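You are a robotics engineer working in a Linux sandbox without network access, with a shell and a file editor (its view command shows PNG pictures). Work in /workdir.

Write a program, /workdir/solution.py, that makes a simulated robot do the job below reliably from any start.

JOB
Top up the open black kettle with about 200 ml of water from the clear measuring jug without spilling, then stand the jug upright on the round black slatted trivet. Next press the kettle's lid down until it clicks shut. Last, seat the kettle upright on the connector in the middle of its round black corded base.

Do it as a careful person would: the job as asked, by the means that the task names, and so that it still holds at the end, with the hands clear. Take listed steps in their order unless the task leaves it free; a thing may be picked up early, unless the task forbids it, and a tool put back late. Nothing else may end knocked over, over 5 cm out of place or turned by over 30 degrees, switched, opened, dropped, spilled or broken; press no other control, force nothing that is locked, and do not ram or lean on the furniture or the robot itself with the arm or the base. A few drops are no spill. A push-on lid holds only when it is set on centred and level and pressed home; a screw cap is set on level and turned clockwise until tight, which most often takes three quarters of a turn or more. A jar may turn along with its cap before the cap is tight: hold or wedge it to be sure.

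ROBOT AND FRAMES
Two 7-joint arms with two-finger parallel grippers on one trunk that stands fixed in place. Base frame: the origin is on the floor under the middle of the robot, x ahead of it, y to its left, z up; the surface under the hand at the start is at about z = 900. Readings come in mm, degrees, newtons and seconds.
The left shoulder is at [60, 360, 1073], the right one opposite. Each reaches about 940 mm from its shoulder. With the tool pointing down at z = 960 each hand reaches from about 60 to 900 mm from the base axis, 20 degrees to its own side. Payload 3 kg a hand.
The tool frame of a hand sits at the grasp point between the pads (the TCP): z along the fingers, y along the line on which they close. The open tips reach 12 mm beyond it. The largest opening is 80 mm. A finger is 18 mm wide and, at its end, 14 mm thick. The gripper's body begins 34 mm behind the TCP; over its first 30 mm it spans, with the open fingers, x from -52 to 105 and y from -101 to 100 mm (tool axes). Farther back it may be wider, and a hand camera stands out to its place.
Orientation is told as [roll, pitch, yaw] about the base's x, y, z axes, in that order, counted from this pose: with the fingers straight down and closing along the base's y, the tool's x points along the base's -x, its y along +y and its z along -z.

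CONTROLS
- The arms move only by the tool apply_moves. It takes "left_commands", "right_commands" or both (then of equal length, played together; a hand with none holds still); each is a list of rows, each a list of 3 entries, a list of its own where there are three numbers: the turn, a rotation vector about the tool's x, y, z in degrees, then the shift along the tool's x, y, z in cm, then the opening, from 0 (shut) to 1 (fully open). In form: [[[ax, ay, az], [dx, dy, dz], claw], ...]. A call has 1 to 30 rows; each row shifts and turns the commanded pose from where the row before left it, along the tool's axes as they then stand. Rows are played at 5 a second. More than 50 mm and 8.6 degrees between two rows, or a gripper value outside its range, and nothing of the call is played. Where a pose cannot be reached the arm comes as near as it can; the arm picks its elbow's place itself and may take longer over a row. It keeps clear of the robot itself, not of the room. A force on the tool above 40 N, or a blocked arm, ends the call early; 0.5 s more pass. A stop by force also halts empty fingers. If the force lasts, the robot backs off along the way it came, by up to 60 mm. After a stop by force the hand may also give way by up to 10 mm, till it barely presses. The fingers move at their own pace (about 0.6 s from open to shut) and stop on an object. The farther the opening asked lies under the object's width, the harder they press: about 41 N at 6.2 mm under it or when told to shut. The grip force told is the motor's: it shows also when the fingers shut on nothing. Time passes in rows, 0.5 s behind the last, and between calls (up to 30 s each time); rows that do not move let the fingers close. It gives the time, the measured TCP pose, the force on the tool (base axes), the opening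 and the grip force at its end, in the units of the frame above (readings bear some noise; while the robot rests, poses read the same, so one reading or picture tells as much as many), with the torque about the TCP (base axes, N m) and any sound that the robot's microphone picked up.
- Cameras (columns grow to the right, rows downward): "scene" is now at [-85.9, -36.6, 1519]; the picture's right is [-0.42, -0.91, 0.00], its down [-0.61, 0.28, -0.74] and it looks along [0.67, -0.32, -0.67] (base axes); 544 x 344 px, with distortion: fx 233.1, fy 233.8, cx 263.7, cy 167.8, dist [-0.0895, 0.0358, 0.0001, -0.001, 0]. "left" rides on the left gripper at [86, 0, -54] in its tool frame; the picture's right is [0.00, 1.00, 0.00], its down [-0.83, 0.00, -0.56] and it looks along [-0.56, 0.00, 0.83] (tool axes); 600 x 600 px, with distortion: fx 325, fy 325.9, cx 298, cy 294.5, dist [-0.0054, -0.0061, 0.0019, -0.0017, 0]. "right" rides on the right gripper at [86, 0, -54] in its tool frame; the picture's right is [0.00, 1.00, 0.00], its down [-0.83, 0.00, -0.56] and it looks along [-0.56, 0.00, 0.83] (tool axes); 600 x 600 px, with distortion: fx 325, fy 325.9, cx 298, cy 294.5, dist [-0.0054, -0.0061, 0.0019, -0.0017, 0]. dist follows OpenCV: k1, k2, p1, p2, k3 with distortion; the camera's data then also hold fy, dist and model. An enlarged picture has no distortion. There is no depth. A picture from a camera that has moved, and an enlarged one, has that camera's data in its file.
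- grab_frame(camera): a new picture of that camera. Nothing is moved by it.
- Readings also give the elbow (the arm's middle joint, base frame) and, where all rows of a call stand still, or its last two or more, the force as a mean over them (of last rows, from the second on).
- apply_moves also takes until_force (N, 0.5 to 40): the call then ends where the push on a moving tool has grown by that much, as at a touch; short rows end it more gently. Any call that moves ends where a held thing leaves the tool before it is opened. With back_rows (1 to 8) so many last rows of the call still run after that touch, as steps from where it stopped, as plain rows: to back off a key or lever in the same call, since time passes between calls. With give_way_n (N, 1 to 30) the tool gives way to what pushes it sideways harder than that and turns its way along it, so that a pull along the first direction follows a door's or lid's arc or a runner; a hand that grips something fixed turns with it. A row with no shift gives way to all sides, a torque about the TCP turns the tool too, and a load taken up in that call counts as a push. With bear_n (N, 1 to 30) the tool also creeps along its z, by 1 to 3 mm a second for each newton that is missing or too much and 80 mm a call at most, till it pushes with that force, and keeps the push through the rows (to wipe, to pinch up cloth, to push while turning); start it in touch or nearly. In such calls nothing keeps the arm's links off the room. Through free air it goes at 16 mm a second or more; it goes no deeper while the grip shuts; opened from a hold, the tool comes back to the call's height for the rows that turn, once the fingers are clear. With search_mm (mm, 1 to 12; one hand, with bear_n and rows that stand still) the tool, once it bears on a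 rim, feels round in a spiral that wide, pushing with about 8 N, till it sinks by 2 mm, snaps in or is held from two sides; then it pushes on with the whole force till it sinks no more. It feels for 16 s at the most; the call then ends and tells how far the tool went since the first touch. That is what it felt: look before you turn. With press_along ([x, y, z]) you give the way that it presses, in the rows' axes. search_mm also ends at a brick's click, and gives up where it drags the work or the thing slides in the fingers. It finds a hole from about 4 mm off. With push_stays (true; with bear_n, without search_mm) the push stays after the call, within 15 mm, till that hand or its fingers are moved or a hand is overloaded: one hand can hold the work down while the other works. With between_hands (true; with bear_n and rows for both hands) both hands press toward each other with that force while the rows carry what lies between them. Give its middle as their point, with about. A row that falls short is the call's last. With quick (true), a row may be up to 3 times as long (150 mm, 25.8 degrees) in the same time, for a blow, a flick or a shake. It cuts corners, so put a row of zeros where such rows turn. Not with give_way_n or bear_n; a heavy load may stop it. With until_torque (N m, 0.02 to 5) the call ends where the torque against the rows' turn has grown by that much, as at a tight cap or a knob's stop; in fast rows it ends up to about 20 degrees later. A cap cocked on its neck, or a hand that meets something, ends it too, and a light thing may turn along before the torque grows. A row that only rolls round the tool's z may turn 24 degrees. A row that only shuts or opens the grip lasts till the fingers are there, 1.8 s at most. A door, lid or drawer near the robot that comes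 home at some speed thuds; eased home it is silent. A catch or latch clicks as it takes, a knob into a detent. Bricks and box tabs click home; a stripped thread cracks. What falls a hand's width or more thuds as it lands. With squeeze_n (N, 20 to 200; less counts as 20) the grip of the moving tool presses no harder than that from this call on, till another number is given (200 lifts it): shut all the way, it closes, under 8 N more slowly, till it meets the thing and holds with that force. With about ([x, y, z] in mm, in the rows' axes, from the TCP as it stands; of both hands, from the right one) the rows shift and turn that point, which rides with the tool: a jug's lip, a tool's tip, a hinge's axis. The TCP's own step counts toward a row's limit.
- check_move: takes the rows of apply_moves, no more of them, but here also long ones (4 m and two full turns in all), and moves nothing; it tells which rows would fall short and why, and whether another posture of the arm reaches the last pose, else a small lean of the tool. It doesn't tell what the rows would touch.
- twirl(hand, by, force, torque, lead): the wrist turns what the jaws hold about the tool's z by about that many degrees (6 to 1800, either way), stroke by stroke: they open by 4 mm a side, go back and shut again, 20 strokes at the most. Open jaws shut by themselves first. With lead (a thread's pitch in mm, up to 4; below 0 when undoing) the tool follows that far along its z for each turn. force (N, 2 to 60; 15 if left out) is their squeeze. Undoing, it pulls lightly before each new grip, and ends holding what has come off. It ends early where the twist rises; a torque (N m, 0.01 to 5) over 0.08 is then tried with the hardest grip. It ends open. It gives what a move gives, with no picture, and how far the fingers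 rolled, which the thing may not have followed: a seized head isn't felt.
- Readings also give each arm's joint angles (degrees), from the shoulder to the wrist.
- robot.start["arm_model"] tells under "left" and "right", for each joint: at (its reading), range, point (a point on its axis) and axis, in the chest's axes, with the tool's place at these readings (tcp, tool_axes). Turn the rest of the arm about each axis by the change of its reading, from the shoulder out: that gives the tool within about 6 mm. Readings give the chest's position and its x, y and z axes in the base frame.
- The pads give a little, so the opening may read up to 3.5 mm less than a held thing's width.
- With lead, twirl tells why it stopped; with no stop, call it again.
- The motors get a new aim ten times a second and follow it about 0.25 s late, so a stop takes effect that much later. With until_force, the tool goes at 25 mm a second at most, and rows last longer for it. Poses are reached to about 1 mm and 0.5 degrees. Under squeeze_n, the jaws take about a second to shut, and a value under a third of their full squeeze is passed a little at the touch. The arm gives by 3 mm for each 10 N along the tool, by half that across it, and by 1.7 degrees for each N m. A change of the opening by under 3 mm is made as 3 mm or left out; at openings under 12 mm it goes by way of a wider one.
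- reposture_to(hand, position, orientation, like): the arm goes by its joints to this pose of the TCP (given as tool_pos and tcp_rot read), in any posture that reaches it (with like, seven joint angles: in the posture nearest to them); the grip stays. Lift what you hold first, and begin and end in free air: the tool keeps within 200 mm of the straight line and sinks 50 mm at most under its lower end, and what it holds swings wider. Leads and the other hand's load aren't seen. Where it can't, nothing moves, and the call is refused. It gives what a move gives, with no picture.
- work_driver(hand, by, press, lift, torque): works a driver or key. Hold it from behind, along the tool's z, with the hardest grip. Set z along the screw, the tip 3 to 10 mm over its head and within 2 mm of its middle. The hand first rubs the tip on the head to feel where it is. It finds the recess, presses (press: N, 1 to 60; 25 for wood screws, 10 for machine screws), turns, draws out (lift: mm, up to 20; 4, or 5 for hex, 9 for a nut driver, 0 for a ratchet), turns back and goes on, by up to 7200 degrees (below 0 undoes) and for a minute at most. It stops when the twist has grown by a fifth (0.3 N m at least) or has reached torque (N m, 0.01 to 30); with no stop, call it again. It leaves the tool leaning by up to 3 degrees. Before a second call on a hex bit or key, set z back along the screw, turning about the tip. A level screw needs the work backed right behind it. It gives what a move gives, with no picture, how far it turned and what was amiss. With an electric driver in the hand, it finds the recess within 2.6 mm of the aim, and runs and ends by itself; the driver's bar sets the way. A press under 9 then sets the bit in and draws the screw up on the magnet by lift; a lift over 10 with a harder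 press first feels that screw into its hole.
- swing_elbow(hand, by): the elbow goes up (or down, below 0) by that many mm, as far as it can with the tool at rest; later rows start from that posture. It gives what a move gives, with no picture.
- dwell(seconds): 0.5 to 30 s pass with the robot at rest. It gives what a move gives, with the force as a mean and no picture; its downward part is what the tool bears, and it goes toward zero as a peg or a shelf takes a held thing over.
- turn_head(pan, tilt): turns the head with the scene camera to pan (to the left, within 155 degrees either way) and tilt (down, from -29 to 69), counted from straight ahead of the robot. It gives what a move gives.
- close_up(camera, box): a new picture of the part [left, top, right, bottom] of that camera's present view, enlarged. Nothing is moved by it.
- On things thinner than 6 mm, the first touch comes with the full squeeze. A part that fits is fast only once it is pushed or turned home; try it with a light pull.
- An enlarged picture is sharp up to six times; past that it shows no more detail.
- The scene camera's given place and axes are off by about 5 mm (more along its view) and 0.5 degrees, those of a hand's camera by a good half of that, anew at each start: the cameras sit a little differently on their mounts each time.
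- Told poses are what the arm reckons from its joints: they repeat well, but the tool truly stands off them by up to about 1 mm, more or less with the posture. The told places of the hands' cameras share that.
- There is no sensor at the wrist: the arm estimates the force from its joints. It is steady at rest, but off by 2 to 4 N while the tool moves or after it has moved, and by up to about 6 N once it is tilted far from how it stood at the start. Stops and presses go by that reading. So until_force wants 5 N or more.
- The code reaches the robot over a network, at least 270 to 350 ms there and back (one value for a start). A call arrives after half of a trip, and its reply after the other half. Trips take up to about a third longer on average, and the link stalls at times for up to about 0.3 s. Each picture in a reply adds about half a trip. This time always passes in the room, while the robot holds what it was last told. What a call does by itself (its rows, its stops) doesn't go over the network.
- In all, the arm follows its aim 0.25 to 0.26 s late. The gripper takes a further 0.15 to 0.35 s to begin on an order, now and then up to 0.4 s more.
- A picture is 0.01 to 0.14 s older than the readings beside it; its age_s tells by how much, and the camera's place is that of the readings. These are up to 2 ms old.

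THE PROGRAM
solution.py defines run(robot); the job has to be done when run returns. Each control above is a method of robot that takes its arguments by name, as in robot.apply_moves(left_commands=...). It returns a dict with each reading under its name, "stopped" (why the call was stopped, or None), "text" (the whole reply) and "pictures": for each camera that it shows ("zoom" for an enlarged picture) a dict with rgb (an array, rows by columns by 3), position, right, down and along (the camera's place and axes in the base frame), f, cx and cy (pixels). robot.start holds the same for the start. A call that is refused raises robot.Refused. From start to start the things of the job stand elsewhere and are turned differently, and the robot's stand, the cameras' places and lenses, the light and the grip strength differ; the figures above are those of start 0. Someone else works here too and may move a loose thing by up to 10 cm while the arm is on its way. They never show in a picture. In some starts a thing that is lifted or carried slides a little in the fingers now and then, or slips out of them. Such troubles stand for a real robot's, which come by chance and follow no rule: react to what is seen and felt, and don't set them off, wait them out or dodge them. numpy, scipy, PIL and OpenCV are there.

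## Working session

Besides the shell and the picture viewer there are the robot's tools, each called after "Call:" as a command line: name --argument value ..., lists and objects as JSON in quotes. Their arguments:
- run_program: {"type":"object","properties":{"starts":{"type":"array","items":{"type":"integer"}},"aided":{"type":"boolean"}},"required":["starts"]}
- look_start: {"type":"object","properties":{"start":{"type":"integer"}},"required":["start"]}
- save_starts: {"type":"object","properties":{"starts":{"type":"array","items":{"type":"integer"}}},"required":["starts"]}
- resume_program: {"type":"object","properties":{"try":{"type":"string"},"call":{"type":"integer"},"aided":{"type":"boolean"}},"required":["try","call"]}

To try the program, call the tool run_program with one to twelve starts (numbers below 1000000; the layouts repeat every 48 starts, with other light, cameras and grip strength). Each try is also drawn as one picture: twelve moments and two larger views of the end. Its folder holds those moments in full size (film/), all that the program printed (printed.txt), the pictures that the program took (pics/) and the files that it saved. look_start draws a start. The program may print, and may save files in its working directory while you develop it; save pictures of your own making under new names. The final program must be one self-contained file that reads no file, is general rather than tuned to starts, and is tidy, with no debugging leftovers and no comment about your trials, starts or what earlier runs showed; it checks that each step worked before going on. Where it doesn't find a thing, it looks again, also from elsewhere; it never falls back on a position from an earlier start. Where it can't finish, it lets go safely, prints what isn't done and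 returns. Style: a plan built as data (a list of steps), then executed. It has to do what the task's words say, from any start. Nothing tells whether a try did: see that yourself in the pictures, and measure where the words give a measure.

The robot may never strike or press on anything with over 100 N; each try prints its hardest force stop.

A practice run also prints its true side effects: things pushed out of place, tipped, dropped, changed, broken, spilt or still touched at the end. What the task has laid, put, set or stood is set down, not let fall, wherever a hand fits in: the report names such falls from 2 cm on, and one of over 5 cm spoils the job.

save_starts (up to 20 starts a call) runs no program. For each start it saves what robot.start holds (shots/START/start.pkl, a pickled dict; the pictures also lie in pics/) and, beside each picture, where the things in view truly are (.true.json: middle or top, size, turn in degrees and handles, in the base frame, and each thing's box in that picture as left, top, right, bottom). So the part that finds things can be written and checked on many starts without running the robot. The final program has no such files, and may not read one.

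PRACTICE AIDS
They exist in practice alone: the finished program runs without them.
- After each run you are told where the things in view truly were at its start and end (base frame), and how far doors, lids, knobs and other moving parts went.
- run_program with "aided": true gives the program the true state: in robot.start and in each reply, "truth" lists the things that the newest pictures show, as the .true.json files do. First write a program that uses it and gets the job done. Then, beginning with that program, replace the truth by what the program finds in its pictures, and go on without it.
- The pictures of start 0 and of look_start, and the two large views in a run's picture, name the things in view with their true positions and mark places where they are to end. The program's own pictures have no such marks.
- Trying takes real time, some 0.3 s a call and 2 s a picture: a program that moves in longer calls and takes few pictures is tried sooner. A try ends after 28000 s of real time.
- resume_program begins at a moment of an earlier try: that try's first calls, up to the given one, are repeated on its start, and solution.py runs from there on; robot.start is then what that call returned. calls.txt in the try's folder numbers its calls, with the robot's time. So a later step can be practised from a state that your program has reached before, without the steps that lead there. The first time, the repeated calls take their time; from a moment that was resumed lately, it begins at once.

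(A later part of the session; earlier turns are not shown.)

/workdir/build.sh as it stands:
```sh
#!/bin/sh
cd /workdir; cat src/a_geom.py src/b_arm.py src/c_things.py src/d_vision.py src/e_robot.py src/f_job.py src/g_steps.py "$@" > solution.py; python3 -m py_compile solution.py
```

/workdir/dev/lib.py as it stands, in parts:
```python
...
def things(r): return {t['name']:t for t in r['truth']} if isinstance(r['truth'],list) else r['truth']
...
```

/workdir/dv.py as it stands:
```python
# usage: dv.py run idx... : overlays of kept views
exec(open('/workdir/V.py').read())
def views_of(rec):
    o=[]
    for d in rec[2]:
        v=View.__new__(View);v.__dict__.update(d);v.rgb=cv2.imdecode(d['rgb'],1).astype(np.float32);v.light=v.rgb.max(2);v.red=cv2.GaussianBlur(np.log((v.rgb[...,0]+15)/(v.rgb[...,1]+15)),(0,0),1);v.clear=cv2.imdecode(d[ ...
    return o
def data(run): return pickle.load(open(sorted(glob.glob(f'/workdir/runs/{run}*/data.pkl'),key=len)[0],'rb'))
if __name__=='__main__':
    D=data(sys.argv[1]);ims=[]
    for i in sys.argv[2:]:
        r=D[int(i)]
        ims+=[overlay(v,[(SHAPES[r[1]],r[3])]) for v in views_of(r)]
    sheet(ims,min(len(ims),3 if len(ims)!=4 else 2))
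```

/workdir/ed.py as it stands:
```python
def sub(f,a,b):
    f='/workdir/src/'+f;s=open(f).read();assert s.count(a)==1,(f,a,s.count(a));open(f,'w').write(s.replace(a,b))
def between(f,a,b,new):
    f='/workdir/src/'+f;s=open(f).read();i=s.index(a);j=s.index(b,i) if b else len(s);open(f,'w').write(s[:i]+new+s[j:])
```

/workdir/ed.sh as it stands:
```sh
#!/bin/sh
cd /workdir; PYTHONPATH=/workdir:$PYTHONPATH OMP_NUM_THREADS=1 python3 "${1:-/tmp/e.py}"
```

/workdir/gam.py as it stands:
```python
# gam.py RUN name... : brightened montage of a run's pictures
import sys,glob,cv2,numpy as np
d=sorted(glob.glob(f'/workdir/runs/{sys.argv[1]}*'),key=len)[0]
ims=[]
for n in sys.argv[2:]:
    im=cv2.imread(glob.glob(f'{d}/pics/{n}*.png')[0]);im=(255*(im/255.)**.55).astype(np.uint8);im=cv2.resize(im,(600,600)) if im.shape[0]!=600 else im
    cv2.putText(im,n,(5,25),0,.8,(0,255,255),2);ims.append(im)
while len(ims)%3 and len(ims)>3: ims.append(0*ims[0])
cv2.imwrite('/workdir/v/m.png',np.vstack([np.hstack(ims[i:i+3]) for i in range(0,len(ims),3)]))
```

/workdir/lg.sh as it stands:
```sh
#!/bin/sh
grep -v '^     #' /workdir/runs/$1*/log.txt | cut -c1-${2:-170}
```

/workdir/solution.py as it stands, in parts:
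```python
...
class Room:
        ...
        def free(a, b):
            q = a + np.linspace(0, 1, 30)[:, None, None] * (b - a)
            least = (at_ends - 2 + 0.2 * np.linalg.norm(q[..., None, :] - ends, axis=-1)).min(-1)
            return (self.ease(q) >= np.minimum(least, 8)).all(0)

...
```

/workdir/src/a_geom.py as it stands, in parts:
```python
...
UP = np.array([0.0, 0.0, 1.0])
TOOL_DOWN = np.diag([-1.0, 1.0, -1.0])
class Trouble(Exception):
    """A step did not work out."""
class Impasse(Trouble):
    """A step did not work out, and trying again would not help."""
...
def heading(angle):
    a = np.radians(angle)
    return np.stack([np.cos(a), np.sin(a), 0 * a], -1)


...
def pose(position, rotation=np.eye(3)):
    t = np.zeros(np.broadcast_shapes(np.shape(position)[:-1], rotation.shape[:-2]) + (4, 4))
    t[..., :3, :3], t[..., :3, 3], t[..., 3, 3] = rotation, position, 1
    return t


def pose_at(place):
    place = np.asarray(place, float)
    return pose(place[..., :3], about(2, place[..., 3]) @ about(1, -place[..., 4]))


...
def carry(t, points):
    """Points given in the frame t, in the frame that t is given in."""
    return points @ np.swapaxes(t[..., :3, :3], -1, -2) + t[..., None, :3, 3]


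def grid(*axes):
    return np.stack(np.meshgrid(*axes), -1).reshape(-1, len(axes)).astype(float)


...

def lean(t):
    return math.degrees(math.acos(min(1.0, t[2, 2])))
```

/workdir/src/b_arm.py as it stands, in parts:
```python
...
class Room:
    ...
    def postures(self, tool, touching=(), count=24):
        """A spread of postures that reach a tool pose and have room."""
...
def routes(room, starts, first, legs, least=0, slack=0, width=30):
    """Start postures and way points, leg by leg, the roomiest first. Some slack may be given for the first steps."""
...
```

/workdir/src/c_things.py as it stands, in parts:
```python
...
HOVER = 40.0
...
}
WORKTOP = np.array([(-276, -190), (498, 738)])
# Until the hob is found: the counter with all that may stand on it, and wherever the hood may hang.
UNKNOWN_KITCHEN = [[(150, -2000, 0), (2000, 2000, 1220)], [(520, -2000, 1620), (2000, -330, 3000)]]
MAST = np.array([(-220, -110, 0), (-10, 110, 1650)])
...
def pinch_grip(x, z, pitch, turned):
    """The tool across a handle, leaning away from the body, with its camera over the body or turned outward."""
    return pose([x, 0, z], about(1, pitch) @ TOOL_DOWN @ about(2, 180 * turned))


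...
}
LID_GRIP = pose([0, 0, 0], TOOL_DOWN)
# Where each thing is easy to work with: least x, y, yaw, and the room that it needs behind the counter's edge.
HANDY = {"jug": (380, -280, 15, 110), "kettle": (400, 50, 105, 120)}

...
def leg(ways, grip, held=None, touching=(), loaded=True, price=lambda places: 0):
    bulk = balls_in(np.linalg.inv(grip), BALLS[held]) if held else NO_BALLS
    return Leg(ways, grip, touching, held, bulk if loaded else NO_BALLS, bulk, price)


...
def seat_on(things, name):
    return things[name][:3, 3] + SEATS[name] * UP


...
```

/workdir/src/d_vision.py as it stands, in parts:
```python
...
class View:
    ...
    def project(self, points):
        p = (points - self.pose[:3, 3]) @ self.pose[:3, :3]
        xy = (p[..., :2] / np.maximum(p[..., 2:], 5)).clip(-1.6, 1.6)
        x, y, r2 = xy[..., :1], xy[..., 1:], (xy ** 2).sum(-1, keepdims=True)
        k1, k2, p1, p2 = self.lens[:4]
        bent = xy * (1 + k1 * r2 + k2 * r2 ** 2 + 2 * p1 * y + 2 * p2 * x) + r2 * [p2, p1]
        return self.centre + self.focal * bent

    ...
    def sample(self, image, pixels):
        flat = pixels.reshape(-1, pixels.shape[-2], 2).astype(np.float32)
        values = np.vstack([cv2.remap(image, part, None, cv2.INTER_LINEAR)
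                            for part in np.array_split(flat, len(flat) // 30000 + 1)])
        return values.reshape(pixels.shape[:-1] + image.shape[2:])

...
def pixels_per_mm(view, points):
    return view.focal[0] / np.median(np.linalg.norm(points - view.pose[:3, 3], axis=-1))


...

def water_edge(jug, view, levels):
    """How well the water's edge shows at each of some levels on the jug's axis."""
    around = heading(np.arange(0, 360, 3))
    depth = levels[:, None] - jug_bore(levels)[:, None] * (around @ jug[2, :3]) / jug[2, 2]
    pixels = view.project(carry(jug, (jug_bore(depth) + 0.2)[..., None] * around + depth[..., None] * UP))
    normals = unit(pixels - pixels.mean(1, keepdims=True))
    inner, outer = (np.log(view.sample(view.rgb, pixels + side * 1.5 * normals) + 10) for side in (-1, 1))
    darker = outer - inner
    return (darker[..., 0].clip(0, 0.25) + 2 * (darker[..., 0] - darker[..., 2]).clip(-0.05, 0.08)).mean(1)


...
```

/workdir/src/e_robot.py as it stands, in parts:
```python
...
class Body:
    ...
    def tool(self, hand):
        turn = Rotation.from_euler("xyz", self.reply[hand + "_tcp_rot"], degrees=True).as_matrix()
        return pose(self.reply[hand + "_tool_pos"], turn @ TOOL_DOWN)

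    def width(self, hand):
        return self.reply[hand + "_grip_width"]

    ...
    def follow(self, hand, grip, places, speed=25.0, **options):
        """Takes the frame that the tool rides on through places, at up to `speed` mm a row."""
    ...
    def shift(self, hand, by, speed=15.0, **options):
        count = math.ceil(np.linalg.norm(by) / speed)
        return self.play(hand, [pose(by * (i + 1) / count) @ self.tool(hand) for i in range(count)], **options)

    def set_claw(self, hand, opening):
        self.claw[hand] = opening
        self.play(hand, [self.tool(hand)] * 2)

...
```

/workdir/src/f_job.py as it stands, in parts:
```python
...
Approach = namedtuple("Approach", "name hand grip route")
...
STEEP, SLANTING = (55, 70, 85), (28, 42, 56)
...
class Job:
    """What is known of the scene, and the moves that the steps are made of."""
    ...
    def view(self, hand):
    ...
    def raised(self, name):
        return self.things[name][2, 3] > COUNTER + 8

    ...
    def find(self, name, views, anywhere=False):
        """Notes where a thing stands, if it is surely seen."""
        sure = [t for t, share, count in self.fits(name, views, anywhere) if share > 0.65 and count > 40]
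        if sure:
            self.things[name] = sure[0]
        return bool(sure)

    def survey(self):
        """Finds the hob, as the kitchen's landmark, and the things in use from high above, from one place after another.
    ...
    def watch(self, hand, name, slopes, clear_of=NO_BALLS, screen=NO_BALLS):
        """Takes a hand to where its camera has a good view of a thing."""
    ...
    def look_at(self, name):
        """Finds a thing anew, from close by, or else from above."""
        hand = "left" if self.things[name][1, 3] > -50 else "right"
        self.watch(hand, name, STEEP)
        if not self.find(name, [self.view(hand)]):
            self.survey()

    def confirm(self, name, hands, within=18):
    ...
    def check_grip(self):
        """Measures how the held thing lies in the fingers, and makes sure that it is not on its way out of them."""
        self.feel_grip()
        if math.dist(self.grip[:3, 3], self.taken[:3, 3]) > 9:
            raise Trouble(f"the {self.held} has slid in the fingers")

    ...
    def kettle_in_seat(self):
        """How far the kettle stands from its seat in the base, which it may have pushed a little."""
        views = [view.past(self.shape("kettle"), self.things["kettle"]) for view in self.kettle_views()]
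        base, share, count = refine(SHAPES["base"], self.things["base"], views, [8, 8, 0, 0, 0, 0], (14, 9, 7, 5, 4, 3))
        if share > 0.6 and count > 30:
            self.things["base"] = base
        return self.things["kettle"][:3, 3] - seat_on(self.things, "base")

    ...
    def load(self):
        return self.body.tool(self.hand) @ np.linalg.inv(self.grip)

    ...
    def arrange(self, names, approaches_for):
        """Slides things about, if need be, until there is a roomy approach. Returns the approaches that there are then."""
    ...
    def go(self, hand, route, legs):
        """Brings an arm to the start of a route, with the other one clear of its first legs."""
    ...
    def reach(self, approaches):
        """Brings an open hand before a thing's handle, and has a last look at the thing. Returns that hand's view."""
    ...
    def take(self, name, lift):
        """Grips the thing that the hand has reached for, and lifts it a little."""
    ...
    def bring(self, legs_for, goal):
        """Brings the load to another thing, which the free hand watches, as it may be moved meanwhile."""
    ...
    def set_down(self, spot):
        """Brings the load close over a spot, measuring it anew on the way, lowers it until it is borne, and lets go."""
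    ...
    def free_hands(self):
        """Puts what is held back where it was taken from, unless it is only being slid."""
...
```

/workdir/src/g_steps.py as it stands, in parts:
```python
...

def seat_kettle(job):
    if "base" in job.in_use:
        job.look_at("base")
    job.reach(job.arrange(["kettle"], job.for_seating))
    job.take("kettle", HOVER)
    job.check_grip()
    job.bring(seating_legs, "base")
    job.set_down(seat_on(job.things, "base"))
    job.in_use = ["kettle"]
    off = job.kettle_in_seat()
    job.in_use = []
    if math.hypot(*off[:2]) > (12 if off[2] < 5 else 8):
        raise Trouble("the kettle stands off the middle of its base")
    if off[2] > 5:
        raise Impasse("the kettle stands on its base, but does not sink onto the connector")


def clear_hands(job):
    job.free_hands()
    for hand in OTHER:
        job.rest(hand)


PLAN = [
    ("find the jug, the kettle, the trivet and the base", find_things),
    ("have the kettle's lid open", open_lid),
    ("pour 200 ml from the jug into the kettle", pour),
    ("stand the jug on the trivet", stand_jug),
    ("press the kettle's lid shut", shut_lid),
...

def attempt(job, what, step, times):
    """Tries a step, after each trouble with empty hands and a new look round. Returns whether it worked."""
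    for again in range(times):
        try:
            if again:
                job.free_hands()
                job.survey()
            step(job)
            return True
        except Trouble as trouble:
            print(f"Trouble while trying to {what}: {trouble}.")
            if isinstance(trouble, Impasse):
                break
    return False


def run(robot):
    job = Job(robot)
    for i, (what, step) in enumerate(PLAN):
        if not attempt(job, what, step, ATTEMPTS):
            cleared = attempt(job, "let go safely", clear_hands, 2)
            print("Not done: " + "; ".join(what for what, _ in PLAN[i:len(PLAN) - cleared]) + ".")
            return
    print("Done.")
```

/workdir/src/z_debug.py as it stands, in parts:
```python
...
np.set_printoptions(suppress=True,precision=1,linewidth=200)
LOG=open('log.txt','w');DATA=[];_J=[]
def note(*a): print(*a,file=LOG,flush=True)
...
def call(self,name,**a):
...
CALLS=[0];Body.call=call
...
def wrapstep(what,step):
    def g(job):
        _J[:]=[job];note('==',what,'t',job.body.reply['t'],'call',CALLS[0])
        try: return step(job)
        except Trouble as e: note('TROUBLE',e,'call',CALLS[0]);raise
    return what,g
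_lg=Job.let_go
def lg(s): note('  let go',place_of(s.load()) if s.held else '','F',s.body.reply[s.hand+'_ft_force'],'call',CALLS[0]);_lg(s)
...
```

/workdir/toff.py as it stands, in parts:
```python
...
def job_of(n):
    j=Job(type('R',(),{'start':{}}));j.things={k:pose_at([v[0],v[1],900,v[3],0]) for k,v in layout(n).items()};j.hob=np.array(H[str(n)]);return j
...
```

View /workdir/v/m.png

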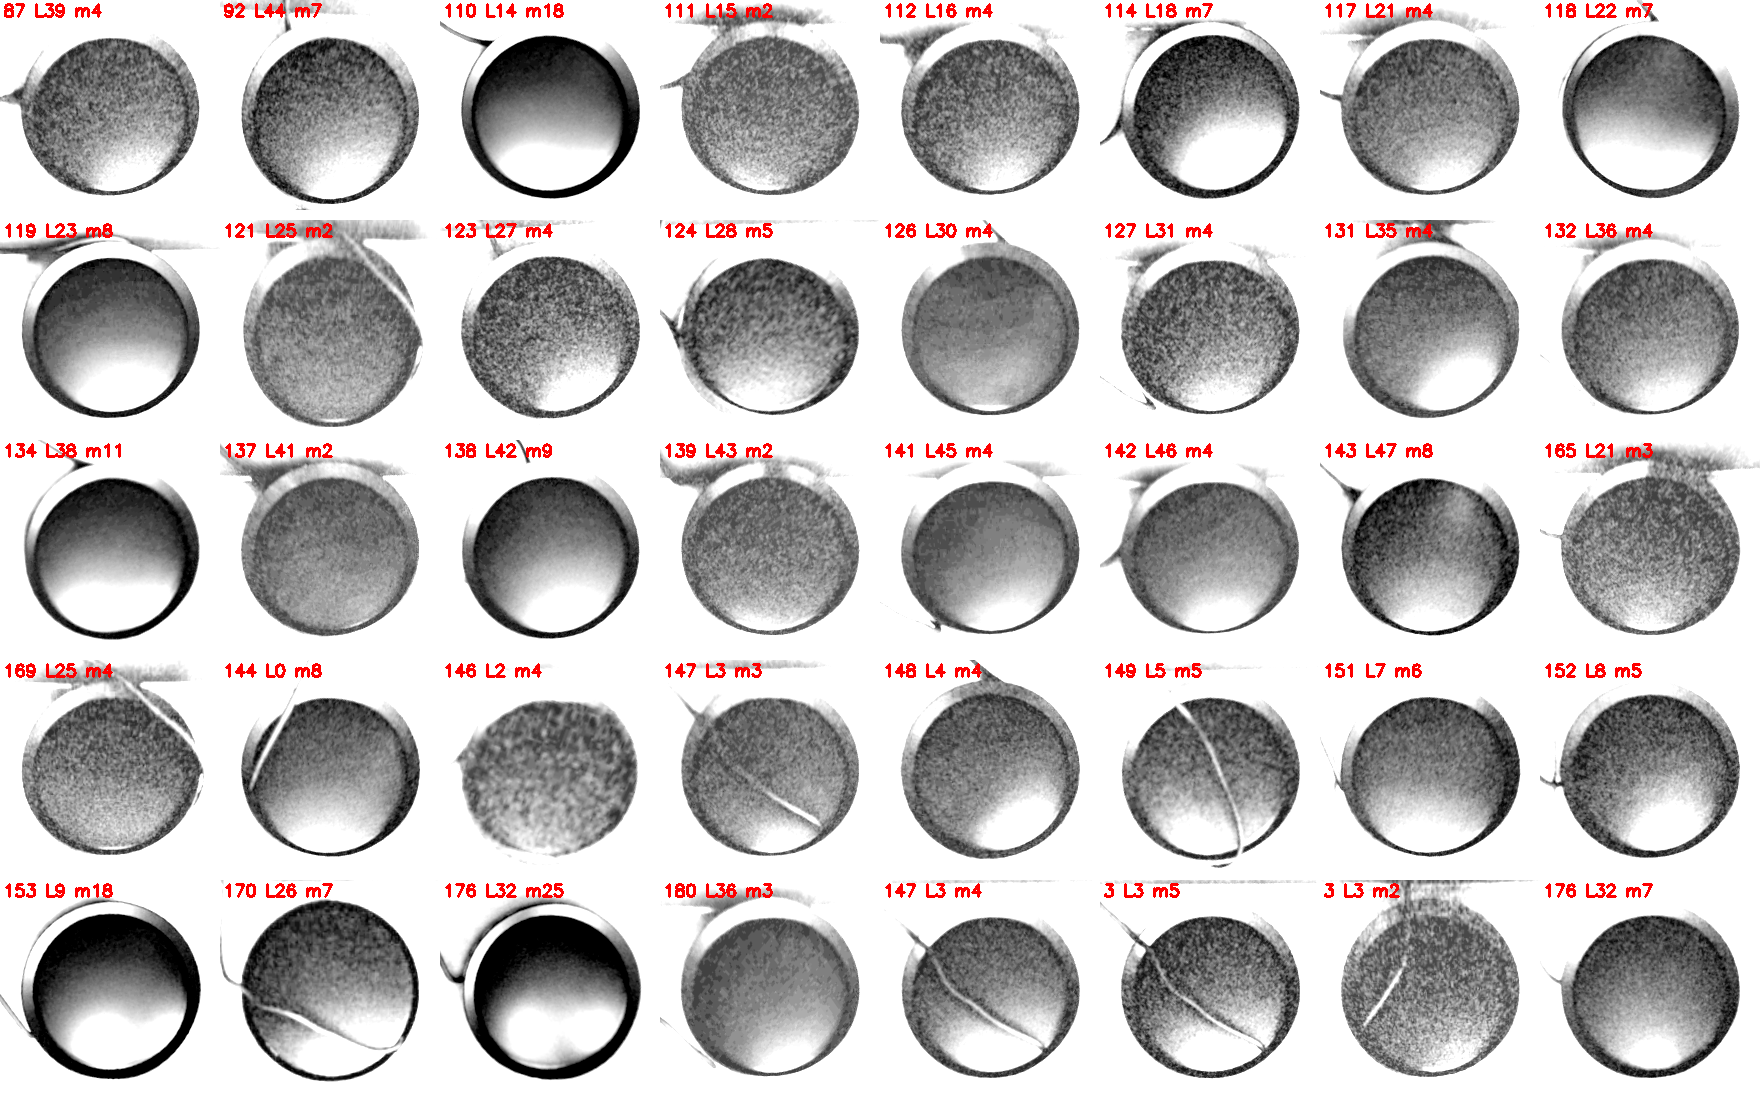

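```bash
cd /workdir && cat > /tmp/e.py <<'EOF'
from ed import *
sub('d_vision.py','def water_edge(','''def cord_on(base, view):
    """The place of a stretch of cord that lies across the middle of the base, where it shows as a bright line, or None."""
    turn, aside, on = grid(range(0, 180, 4), range(-45, 46), (-20, 0, 20)).T
    middles = on[:, None] * heading(turn) + aside[:, None] * heading(turn + 90) + 22 * UP
    lines = middles + np.arange(-34, 35, 2)[:, None, None] * heading(turn)
    left, line, right = (np.log(view.sample(view.rgb, view.project(carry(base, lines + side * heading(turn + 90)))).mean(2) + 6)
                         .mean(0) for side in (-5, 0, 5))
    brighter = line - np.maximum(left, right)
    best = brighter.argmax()
    print('%.2f'%brighter[best],end=' ')
    return np.r_[carry(base, middles[[best]])[0], turn[best], 0] if brighter[best] > 0.2 else None


def water_edge(''')
EOF
./ed.sh; cat > cords3.py <<'EOF'
exec(open('/workdir/dv.py').read().split("if __name__")[0])
B=pickle.load(open('v/bases.pkl','rb'))
for n,r in B:
    c=cord_on(r[3],views_of(r)[0]);print('L%d'%(n%48),'' if c is None else c-np.r_[r[3][:3,3],0,0],end=' | ')
EOF
time python3 cords3.py
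```

```text
0.18 L2  | 0.04 L8  | 0.08 L10  | 0.04 L9  | 0.05 L10  | 0.06 L17  | 0.08 L4  | 0.07 L17  | 0.98 L26 [-39.7  -3.3  21.2  64.    0. ] | 0.07 L34  | 0.02 L1  | 0.05 L6  | 0.06 L12  | 0.06 L20  | 0.11 L39  | 0.11 L44  | 0.02 L14  | 0.12 L15  | 0.13 L16  | 0.08 L18  | 0.09 L21  | 0.05 L22  | 0.03 L23  | 0.09 L25  | 0.16 L27  | 0.12 L28  | 0.05 L30  | 0.15 L31  | 0.06 L35  | 0.10 L36  | 0.03 L38  | 0.06 L41  | 0.04 L42  | 0.09 L43  | 0.03 L45  | 0.05 L46  | 0.12 L47  | 0.12 L21  | 0.13 L25  | 0.06 L0  | 0.13 L2  | 0.48 L3 [-27.1  -6.1  21.7  56.    0. ] | 0.08 L4  | 0.55 L5 [ 3.6 -8.1 21.7 24.   0. ] | 0.07 L7  | 0.11 L8  | 0.02 L9  | 0.68 L26 [-35.1  17.5  23.4  64.    0. ] | 0.03 L32  | 0.06 L36  | 0.49 L3 [-18.6  12.   21.9  56.    0. ] | 0.58 L3 [-17.4  13.4  22.   52.    0. ] | 0.78 L3 [  1.5  40.2  22.1 148.    0. ] | 0.07 L32  | 
real	0m7.690s
user	0m7.056s
sys	0m1.018s
```

```bash
cd /workdir && cat > /tmp/e.py <<'EOF'
from ed import *
sub('d_vision.py',"    print('%.2f'%brighter[best],end=' ')\n",'')
sub('d_vision.py',"brighter[best] > 0.2 else","brighter[best] > 0.3 else")
sub('c_things.py','WORKTOP = np.array([(-276, -190), (498, 738)])\n','WORKTOP = np.array([(-276, -190), (498, 738)])\nPLUG = np.array([486, 800, 160])\n')
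sub('c_things.py','LID_GRIP = pose([0, 0, 0], TOOL_DOWN)\n','LID_GRIP = pose([0, 0, 0], TOOL_DOWN)\nCORD_GRIPS = [pinch_grip(0, 0, pitch, True) for pitch in (-15, -25, -35)]\n')
open('/workdir/src/c_things.py','a').write('''
def cord_ways(base, cord, plug):
    """Over a cord that lies across the base, down to it, out to the side that is nearer the plug, and up again."""
    centre = base[:3, 3]
    yaw = cord[3] + 180 * (heading(cord[3]) @ (plug - centre) < 0)
    along, left = heading(yaw), heading(yaw + 90)
    pinch = centre + ((cord[:3] - centre) @ left) * left + 40 * along
    out = centre + 118 * np.sign((pinch - centre + 0.5 * (plug - centre)) @ left) * left
    return [[np.r_[point + z * UP, yaw, 0] for point, z in way]
            for way in ([(pinch, 100)], [(pinch, 40)], [(pinch, 46), (out, 46), (out, 26)], [(out, 100)])]

''')
sub('f_job.py','''        """Finds a thing anew, from close by, or else from above."""
        hand = "left" if self.things[name][1, 3] > -50 else "right"
        self.watch(hand, name, STEEP)
        if not self.find(name, [self.view(hand)]):
            self.survey()
''','''        """Finds a thing anew, from close by, or else from above. Returns the view from close by."""
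        hand = "left" if self.things[name][1, 3] > -50 else "right"
        self.watch(hand, name, STEEP)
        view = self.view(hand)
        if not self.find(name, [view]):
            self.survey()
        return view
''')
sub('g_steps.py','def seat_kettle(job):','''def clear_cord(job):
    """The base's cord should lie beside it. If it lies across it, it is pinched and laid aside."""
    body, hand = job.body, "left"
    view = job.look_at("base")
    cord = cord_on(job.things["base"], view)
    if cord is None:
        return
    (first,), down, out, up = cord_ways(job.things["base"], cord, job.hob + PLUG)
    room, found = job.room(hand), []
    for grip in CORD_GRIPS:
        legs = [leg(lambda p: [down + out + up], grip, touching=["base"])]
        found += [Approach("base", hand, grip, route) for route in routes(room, room.postures(pose_at(first) @ grip), first, legs)]
    if not found:
        raise Trouble("the cord is out of reach")
    _, _, grip, route = max(found, key=worth)
    note('cord',cord,grip[:3,2],route.ease,down,out)
    body.set_claw(hand, 0.5)
    job.go(hand, route, 1)
    job.hand = hand
    body.follow(hand, grip, down, 10)
    body.shift(hand, -15 * UP, 1.5, until_force=6)
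    body.set_claw(hand, 0.0)
    note('pinched',body.tool(hand)[:3,3],body.width(hand))
    r=body.follow(hand, grip, out, 5, until_force=12)
    note('out',r,body.tool(hand)[:3,3],body.width(hand),body.reply['left_ft_force'])
    zoom(job,'right',job.things["base"][:3,3]+50*UP,170)
    body.set_claw(hand, 0.5)
    body.follow(hand, grip, up, 10)
    job.hand = None


def seat_kettle(job):''')
EOF
./ed.sh; cat > src/x7.py <<'EOF'


def zoom(job,hand,c,r=130):
    v=job.view(hand);u=v.project(c);r=r*pixels_per_mm(v,c[None])
    try: job.body.call('close_up',camera=hand,box=[int(x) for x in np.clip((u[0]-r,u[1]-r,u[0]+r,u[1]+r),0,599)])
    except Trouble: pass
    note('  truth base',[(t['top'],t['yaw']) for t in job.body.call('grab_frame',camera=hand)['truth'] if t['name']=='kettle base' and 'top' in t])
def trials(job):
    c=job.things['base'][:3,3]
    job.look_at('base');zoom(job,'left',c+20*UP,170)
    job.watch('right','base',SLANTING,np.array([[c[0]-100,c[1]+50,1100,200]]));zoom(job,'right',c+50*UP,170)
    clear_cord(job)
    zoom(job,'right',c+50*UP,170)
    v=job.look_at('base');note('after',cord_on(job.things['base'],v));zoom(job,'left',c+20*UP,170)
PLAN[1:]=[('trials',trials)]
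ATTEMPTS=1
EOF
./build.sh src/x7.py src/z_debug.py
cat > /tmp/t.py <<'EOF'
import sys;sys.argv=sys.argv[:1]
exec(open('/workdir/toff.py').read().split("if __name__")[0])
for n,cd in ((3,[-27,-6,22,56,0]),(5,[3.6,-8,22,24,0]),(26,[-35,17,22,64,0])):
  job=job_of(n);job.things['jug']=job.things['trivet'];c=job.things['base'][:3,3];room=job.room('left')
  (first,), down, out, up = cord_ways(job.things["base"], np.array(cd)+np.r_[c,0,0], job.hob + PLUG)
  for grip in CORD_GRIPS+[pinch_grip(0,0,-42,True)]:
    R=routes(room, room.postures(pose_at(first) @ grip), first, [leg(lambda p: [down + out + up], grip, touching=["base"])],-30)
    print(n,down,out[-1],grip[:3,2]*10,R and R[0].ease)
EOF
./ed.sh /tmp/t.py
```

```text
3 [array([837., 299., 940.,  56.,   0.])] [732. 321. 926.  56.   0.] [  3.   0. -10.] 5.863636065165849
3 [array([837., 299., 940.,  56.,   0.])] [732. 321. 926.  56.   0.] [ 4.  0. -9.] 5.625186654205834
3 [array([837., 299., 940.,  56.,   0.])] [732. 321. 926.  56.   0.] [ 6.  0. -8.] 5.276574913990942
3 [array([837., 299., 940.,  56.,   0.])] [732. 321. 926.  56.   0.] [ 7.  0. -7.] 4.972554860878745
5 [array([979., 292., 940.,  24.,   0.])] [891. 392. 926.  24.   0.] [  3.   0. -10.] []
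5 [array([979., 292., 940.,  24.,   0.])] [891. 392. 926.  24.   0.] [ 4.  0. -9.] []
5 [array([979., 292., 940.,  24.,   0.])] [891. 392. 926.  24.   0.] [ 6.  0. -8.] []
5 [array([979., 292., 940.,  24.,   0.])] [891. 392. 926.  24.   0.] [ 7.  0. -7.] []
26 [array([916., 379., 940.,  64.,   0.])] [827. 378. 926.  64.   0.] [  3.   0. -10.] []
26 [array([916., 379., 940.,  64.,   0.])] [827. 378. 926.  64.   0.] [ 4.  0. -9.] []
26 [array([916., 379., 940.,  64.,   0.])] [827. 378. 926.  64.   0.] [ 6.  0. -8.] []
26 [array([916., 379., 940.,  64.,   0.])] [827. 378. 926.  64.   0.] [ 7.  0. -7.] []
```

Call:
run_program --starts '[3]' --aided true

```text
start 3: the program ran to its end; ended at 89 s after 43 calls; force stops 3, the hardest at 59 N; side effects: kettle base tipped; kettle base was pushed out of place; kettle base cord was pushed out of place; kettle base cord is still touched; picture: runs/046_start3/film.png
truly, at the start (base frame, mm): measuring jug middle [279.0, -183.0, 972.0], turned 171.0 degrees; kettle middle [428.0, 90.0, 998.0], turned 43.0 degrees; trivet top [657.0, -240.0, 918.0], turned 177.0 degrees; kettle lid middle [444.0, 105.0, 1156.0], turned to 81.8 degrees (shut 0.0, open 82.0); kettle base top [830.0, 255.0, 917.0], turned 140.0 degrees; tap spout middle [612.0, 590.0, 1172.0], turned to 0.0 degrees (shut 0.0, open 60.0); tap lever middle [690.0, 530.0, 972.0], turned to 0.0 degrees (shut 0.0, open 40.0); kettle base plug middle [938.0, 400.0, 1090.0], turned -90.0 degrees
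truly, at the end (base frame, mm): measuring jug middle [279.0, -183.0, 972.0], turned 171.0 degrees; kettle middle [428.0, 90.0, 998.0], turned 43.0 degrees; trivet top [657.0, -240.0, 918.0], turned 177.0 degrees; kettle lid middle [444.0, 105.0, 1156.0], turned to 81.8 degrees (shut 0.0, open 82.0); kettle base top [759.0, 354.0, 1021.0], turned 140.0 degrees; kettle base cord middle [808.0, 365.0, 1125.0]; kettle base middle [756.0, 350.0, 1020.0], turned 120.0 degrees; kettle base plug middle [937.0, 400.0, 1091.0], turned -90.0 degrees; tap spout middle [612.0, 590.0, 1172.0], turned to 0.0 degrees (shut 0.0, open 60.0); tap lever middle [690.0, 530.0, 972.0], turned to 0.0 degrees (shut 0.0, open 40.0); lid middle [880.0, 80.0, 1031.0], turned -78.0 degrees; single cream carton middle [880.0, 80.0, 966.0], turned -78.0 degrees; egg middle [784.0, -21.0, 929.0], turned 86.0 degrees
truly, parts that move: kettle lid turns from 0 (shut) to 82 (open) degrees: 81.8 at the start, 81.8 to 81.8 on the way, 81.8 at the end; tap spout turns from 0 (shut) to 60 (open) degrees: 0 at the start, 0 to 0 on the way, 0 at the end; tap lever turns from 0 (shut) to 40 (open) degrees: 0 at the start, 0 to 0 on the way, 0 at the end; kettle switch turns from 0 (shut) to 14 (open) degrees: 0 at the start, 0 to 0 on the way, 0 at the end; right zone key slides from 0 (shut) to 2 (open) mm: -0 at the start, -0 to -0 on the way, -0 at the end; minus key slides from 0 (shut) to 2 (open) mm: -0 at the start, -0 to -0 on the way, -0 at the end
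Trouble while trying to trials: the left arm was stopped: stopped (left hand): the force on the tool passed its limit at 59 N (the readings are from after the stop); the commanded pose is now the measured one.
Trouble while trying to let go safely: the left arm was stopped: stopped (left hand): the force on the tool passed its limit at 47 N (the readings are from after the stop); the commanded pose is now the measured one.
Trouble while trying to let go safely: the left arm was stopped: stopped (left hand): the force on the tool passed its limit at 52 N (the readings are from after the stop); the commanded pose is now the measured one.
Not done: trials.
```

```bash
cd /workdir && ./lg.sh 046 250 | tail -22; python3 gam.py 046 $(ls runs/046*/pics/*zoom*.png | xargs -n1 basename | sed 's/.png//')
```

```text
  truth base [([830.0, 255.0, 917.0], 140.0)]
  watch right base [ 745.   -9. 1165.] 6.6s
  truth base [([830.0, 255.0, 917.0], 140.0)]
  watch left base [ 785.  295. 1165.] 0.3s
  search base [831.3 254.9 900.2   0.5] 1.00 143 | [863.8 191.  897.3   2.5] 0.46 138 err [ 1.3 -0.1 -0. ]
cord [812.9 267.1 922.3  56.    0. ] [ 0.3  0.  -1. ] 6.011975832608016 [array([835.4, 300.4, 940.3,  56. ,   0. ])] [array([835.4, 300.4, 946.3,  56. ,   0. ]), array([733.5, 320.9, 946.3,  56. ,   0. ]), array([733.5, 320.9, 926.3,  56. ,   0. ])]
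   ! apply_moves stopped in row 10 (left hand): the force on the tool changed by as much as was asked; the commanded pose now lies on the row's line, as far along as the tool got []
pinched [835.3 300.7 930.3] 5.0
   ! apply_moves stopped in row 8 (left hand): the force on the tool changed by as much as was asked; the commanded pose now lies on the row's line, as far along as the tool got []
out True [762.  321.1 952.4] 5.0 [8.0, 2.1, 3.6]
  truth base [([819.0, 268.0, 917.0], 131.0)]
  truth base [([803.0, 291.0, 917.0], 114.0)]
  watch left base [ 786.  296. 1162.] 6.7s
  search base [789.4 267.1 907.6   2.6] 0.53 150 | [872.  194.4 906.    4.7] 0.54 134 err [-35.6 -21.9   0. ]
   ! reposture_to stopped (left hand): the force on the tool passed its limit at 59 N (the readings are from after the stop); the commanded pose is now the measured one []
   ! posture off [-36.6  14.   52.4  77.1 -13.9  88.4 -61.5] [  2.   13.9  -0.4   0.2 -11.8 -12.5 -24.3]
TROUBLE the left arm was stopped: stopped (left hand): the force on the tool passed its limit at 59 N (the readings are from after the stop); the commanded pose is now the measured one call 38
   ! reposture_to stopped (left hand): the force on the tool passed its limit at 47 N (the readings are from after the stop); the commanded pose is now the measured one []
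   ! posture off [-30.9  10.3  36.5  79.9 -23.2  82.7 -62.8] [ -1.9  15.8  10.8  -3.6  -2.5  -3.4 -16.9]
   ! reposture_to stopped (left hand): the force on the tool passed its limit at 52 N (the readings are from after the stop); the commanded pose is now the measured one []
   ! posture off [-32.2  11.5  46.1  75.2 -11.   96.3 -46.2] [  0.1  15.    0.3  -0.1 -13.  -14.  -28.9]
end t 89.0
```

View /workdir/v/m.png

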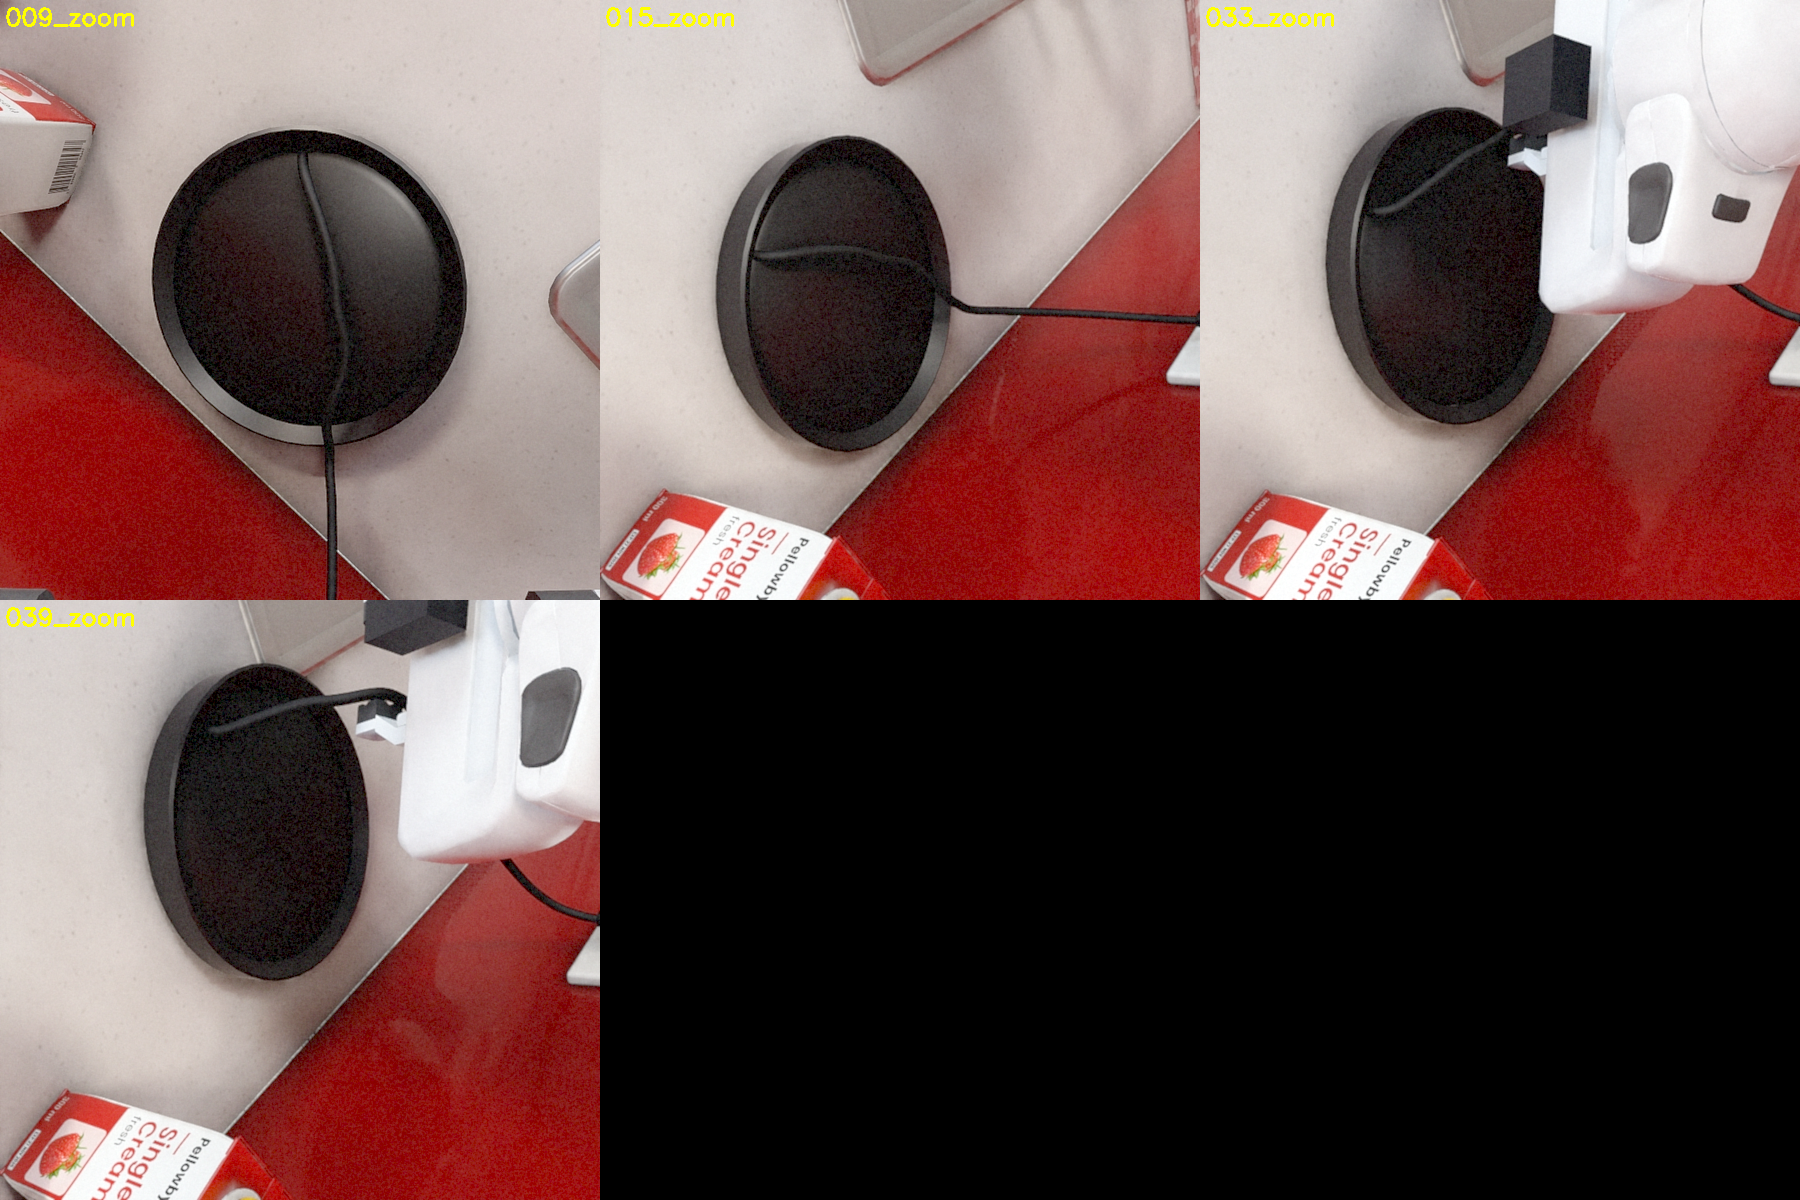

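```bash
cd /workdir && cat > /tmp/e.py <<'EOF'
from ed import *
between('d_vision.py','def cord_on(','def water_edge(','')
sub('c_things.py','PLUG = np.array([486, 800, 160])\n','')
sub('c_things.py','CORD_GRIPS = [pinch_grip(0, 0, pitch, True) for pitch in (-15, -25, -35)]\n','')
between('c_things.py','\ndef cord_ways(',None,'')
sub('f_job.py','''        """Finds a thing anew, from close by, or else from above. Returns the view from close by."""
        hand = "left" if self.things[name][1, 3] > -50 else "right"
        self.watch(hand, name, STEEP)
        view = self.view(hand)
        if not self.find(name, [view]):
            self.survey()
        return view
''','''        """Finds a thing anew, from close by, or else from above."""
        hand = "left" if self.things[name][1, 3] > -50 else "right"
        self.watch(hand, name, STEEP)
        if not self.find(name, [self.view(hand)]):
            self.survey()
''')
between('g_steps.py','def clear_cord(','def clear_hands(','''def kettle_seated(job):
    """Whether the kettle has sunk into the middle of its base. If it stays high though centred, the seat is not free."""
    off = job.kettle_in_seat()
    aside, high = math.hypot(*off[:2]), off[2] > 5
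    if high and aside < 8:
        raise Impasse("the kettle stands on the middle of its base, but does not sink onto the connector")
    return aside < 12 and not high


def seat_kettle(job):
    if not job.raised("kettle"):
        job.look_at("base")
    elif kettle_seated(job):
        return
    job.reach(job.arrange(["kettle"], job.for_seating))
    job.take("kettle", HOVER)
    job.check_grip()
    job.bring(seating_legs, "base")
    job.set_down(seat_on(job.things, "base"))
    job.in_use = []
    if not kettle_seated(job):
        raise Trouble("the kettle stands off the middle of its base")


''')
between('g_steps.py','def attempt(',None,'''def attempt(job, what, step, times):
    """Tries a step, after any trouble with empty hands and a new look round. Returns whether it worked."""
    for again in range(times):
        try:
            if again:
                job.free_hands()
                job.survey()
            step(job)
            return True
        except Exception as trouble:
            print(f"Trouble while trying to {what}: {trouble}.")
            if isinstance(trouble, Impasse):
                break
    return False


def run(robot):
    job, to_do = Job(robot), list(PLAN)
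    while to_do and attempt(job, *to_do[0], ATTEMPTS):
        to_do.pop(0)
    if to_do and attempt(job, *to_do[-1], 2):
        to_do.pop()
    print("Not done: " + "; ".join(what for what, _ in to_do) + "." if to_do else "Done.")
''')
sub('a_geom.py','''def lean(t):
    return math.degrees(math.acos(min(1.0, t[2, 2])))


''','')
s=open('/workdir/src/z_debug.py').read()
s=s.replace("LOG=open(","def lean(t): return math.degrees(math.acos(min(1.0, t[2, 2])))\nLOG=open(",1)
s=s.replace("        except Trouble as e: note('TROUBLE',e,'call',CALLS[0]);raise","        except Trouble as e: note('TROUBLE',e,'call',CALLS[0]);raise\n        except Exception:\n            import traceback;note('TROUBLE CRASH',traceback.format_exc());raise")
open('/workdir/src/z_debug.py','w').write(s)
EOF
./ed.sh && ./build.sh && cat > unused.py <<'EOF'
import ast,re,collections
s=open('/workdir/solution.py').read();T=ast.parse(s)
names=[n.name for n in ast.walk(T) if isinstance(n,(ast.FunctionDef,ast.ClassDef))]+[t.id for n in T.body if isinstance(n,ast.Assign) for x in n.targets for t in ast.walk(x) if isinstance(t,ast.Name)]
print('unused',[n for n in names if len(re.findall(r'\b'+n+r'\b',s))<2])
for f in ast.walk(T):
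    if isinstance(f,ast.FunctionDef):
        used=collections.Counter(n.id for n in ast.walk(f) if isinstance(n,ast.Name) and isinstance(n.ctx,ast.Load))
        st={n.id for n in ast.walk(f) if isinstance(n,ast.Name) and isinstance(n.ctx,ast.Store)}|{a.arg for a in f.args.args}
        u=[x for x in st if not used[x] and x not in('_','self')]
        if u: print(f.name,u)
print('long',[(i+1,len(l)) for i,l in enumerate(s.split('\n')) if len(l)>128]);print(len(s.split('\n')),'lines')
print('blank runs',[s[:m.start()].count('\n') for m in re.finditer(r'\n{4,}',s)])
EOF
python3 unused.py; diff old/src6/c_things.py src/c_things.py | head -60; tail -5 src/c_things.py | cat -A | cut -c1-60
```

```text
unused ['run']
long [(245, 130), (1206, 129)]
1549 lines
blank runs []
25,27d24
< KETTLE_FOOT = 77.0
< # How far the kettle's foot is drawn out from its seat, how high it is and how the kettle is tilted, as it is hooked in.
< DIPPED, DRAWN, LEVELLED = (-18, 17, -10), (13, 1.5, -10), (11, 2, 0)
100,105d96
< def footed_place(spot, yaw, out, height, tilt):
<     """The kettle over a spot, tilted about the part of its foot that is under the handle."""
<     foot = spot + (KETTLE_FOOT + out) * heading(yaw) + height * UP
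<     return np.r_[foot - KETTLE_FOOT * pose_at([0, 0, 0, yaw, tilt])[:3, 0], yaw, tilt]
< 
< 
188,192c179
<     seat = seat_on(things, "base")
<     over, leaving = placing_legs("kettle", seat, grip, ["base"])
<     hooking = leg(lambda p: [[footed_place(seat, p[3], *stage) for stage in (DIPPED, DRAWN, LEVELLED)] + [p]], grip,
<                   "kettle", loaded=False)
<     return [over, hooking, leaving]
---
>     return placing_legs("kettle", seat_on(things, "base"), grip, ["base"])
$
    return [through((105, 0, 306)), through((60, 0, 306), (2
            through((-12, 0, 226)), through((-12, 0, 310))]$
$
$
```

```bash
cd /workdir && ./build.sh src/z_debug.py && rm -rf old/src7 && cp -r src old/src7
```

```text
(no output)
```

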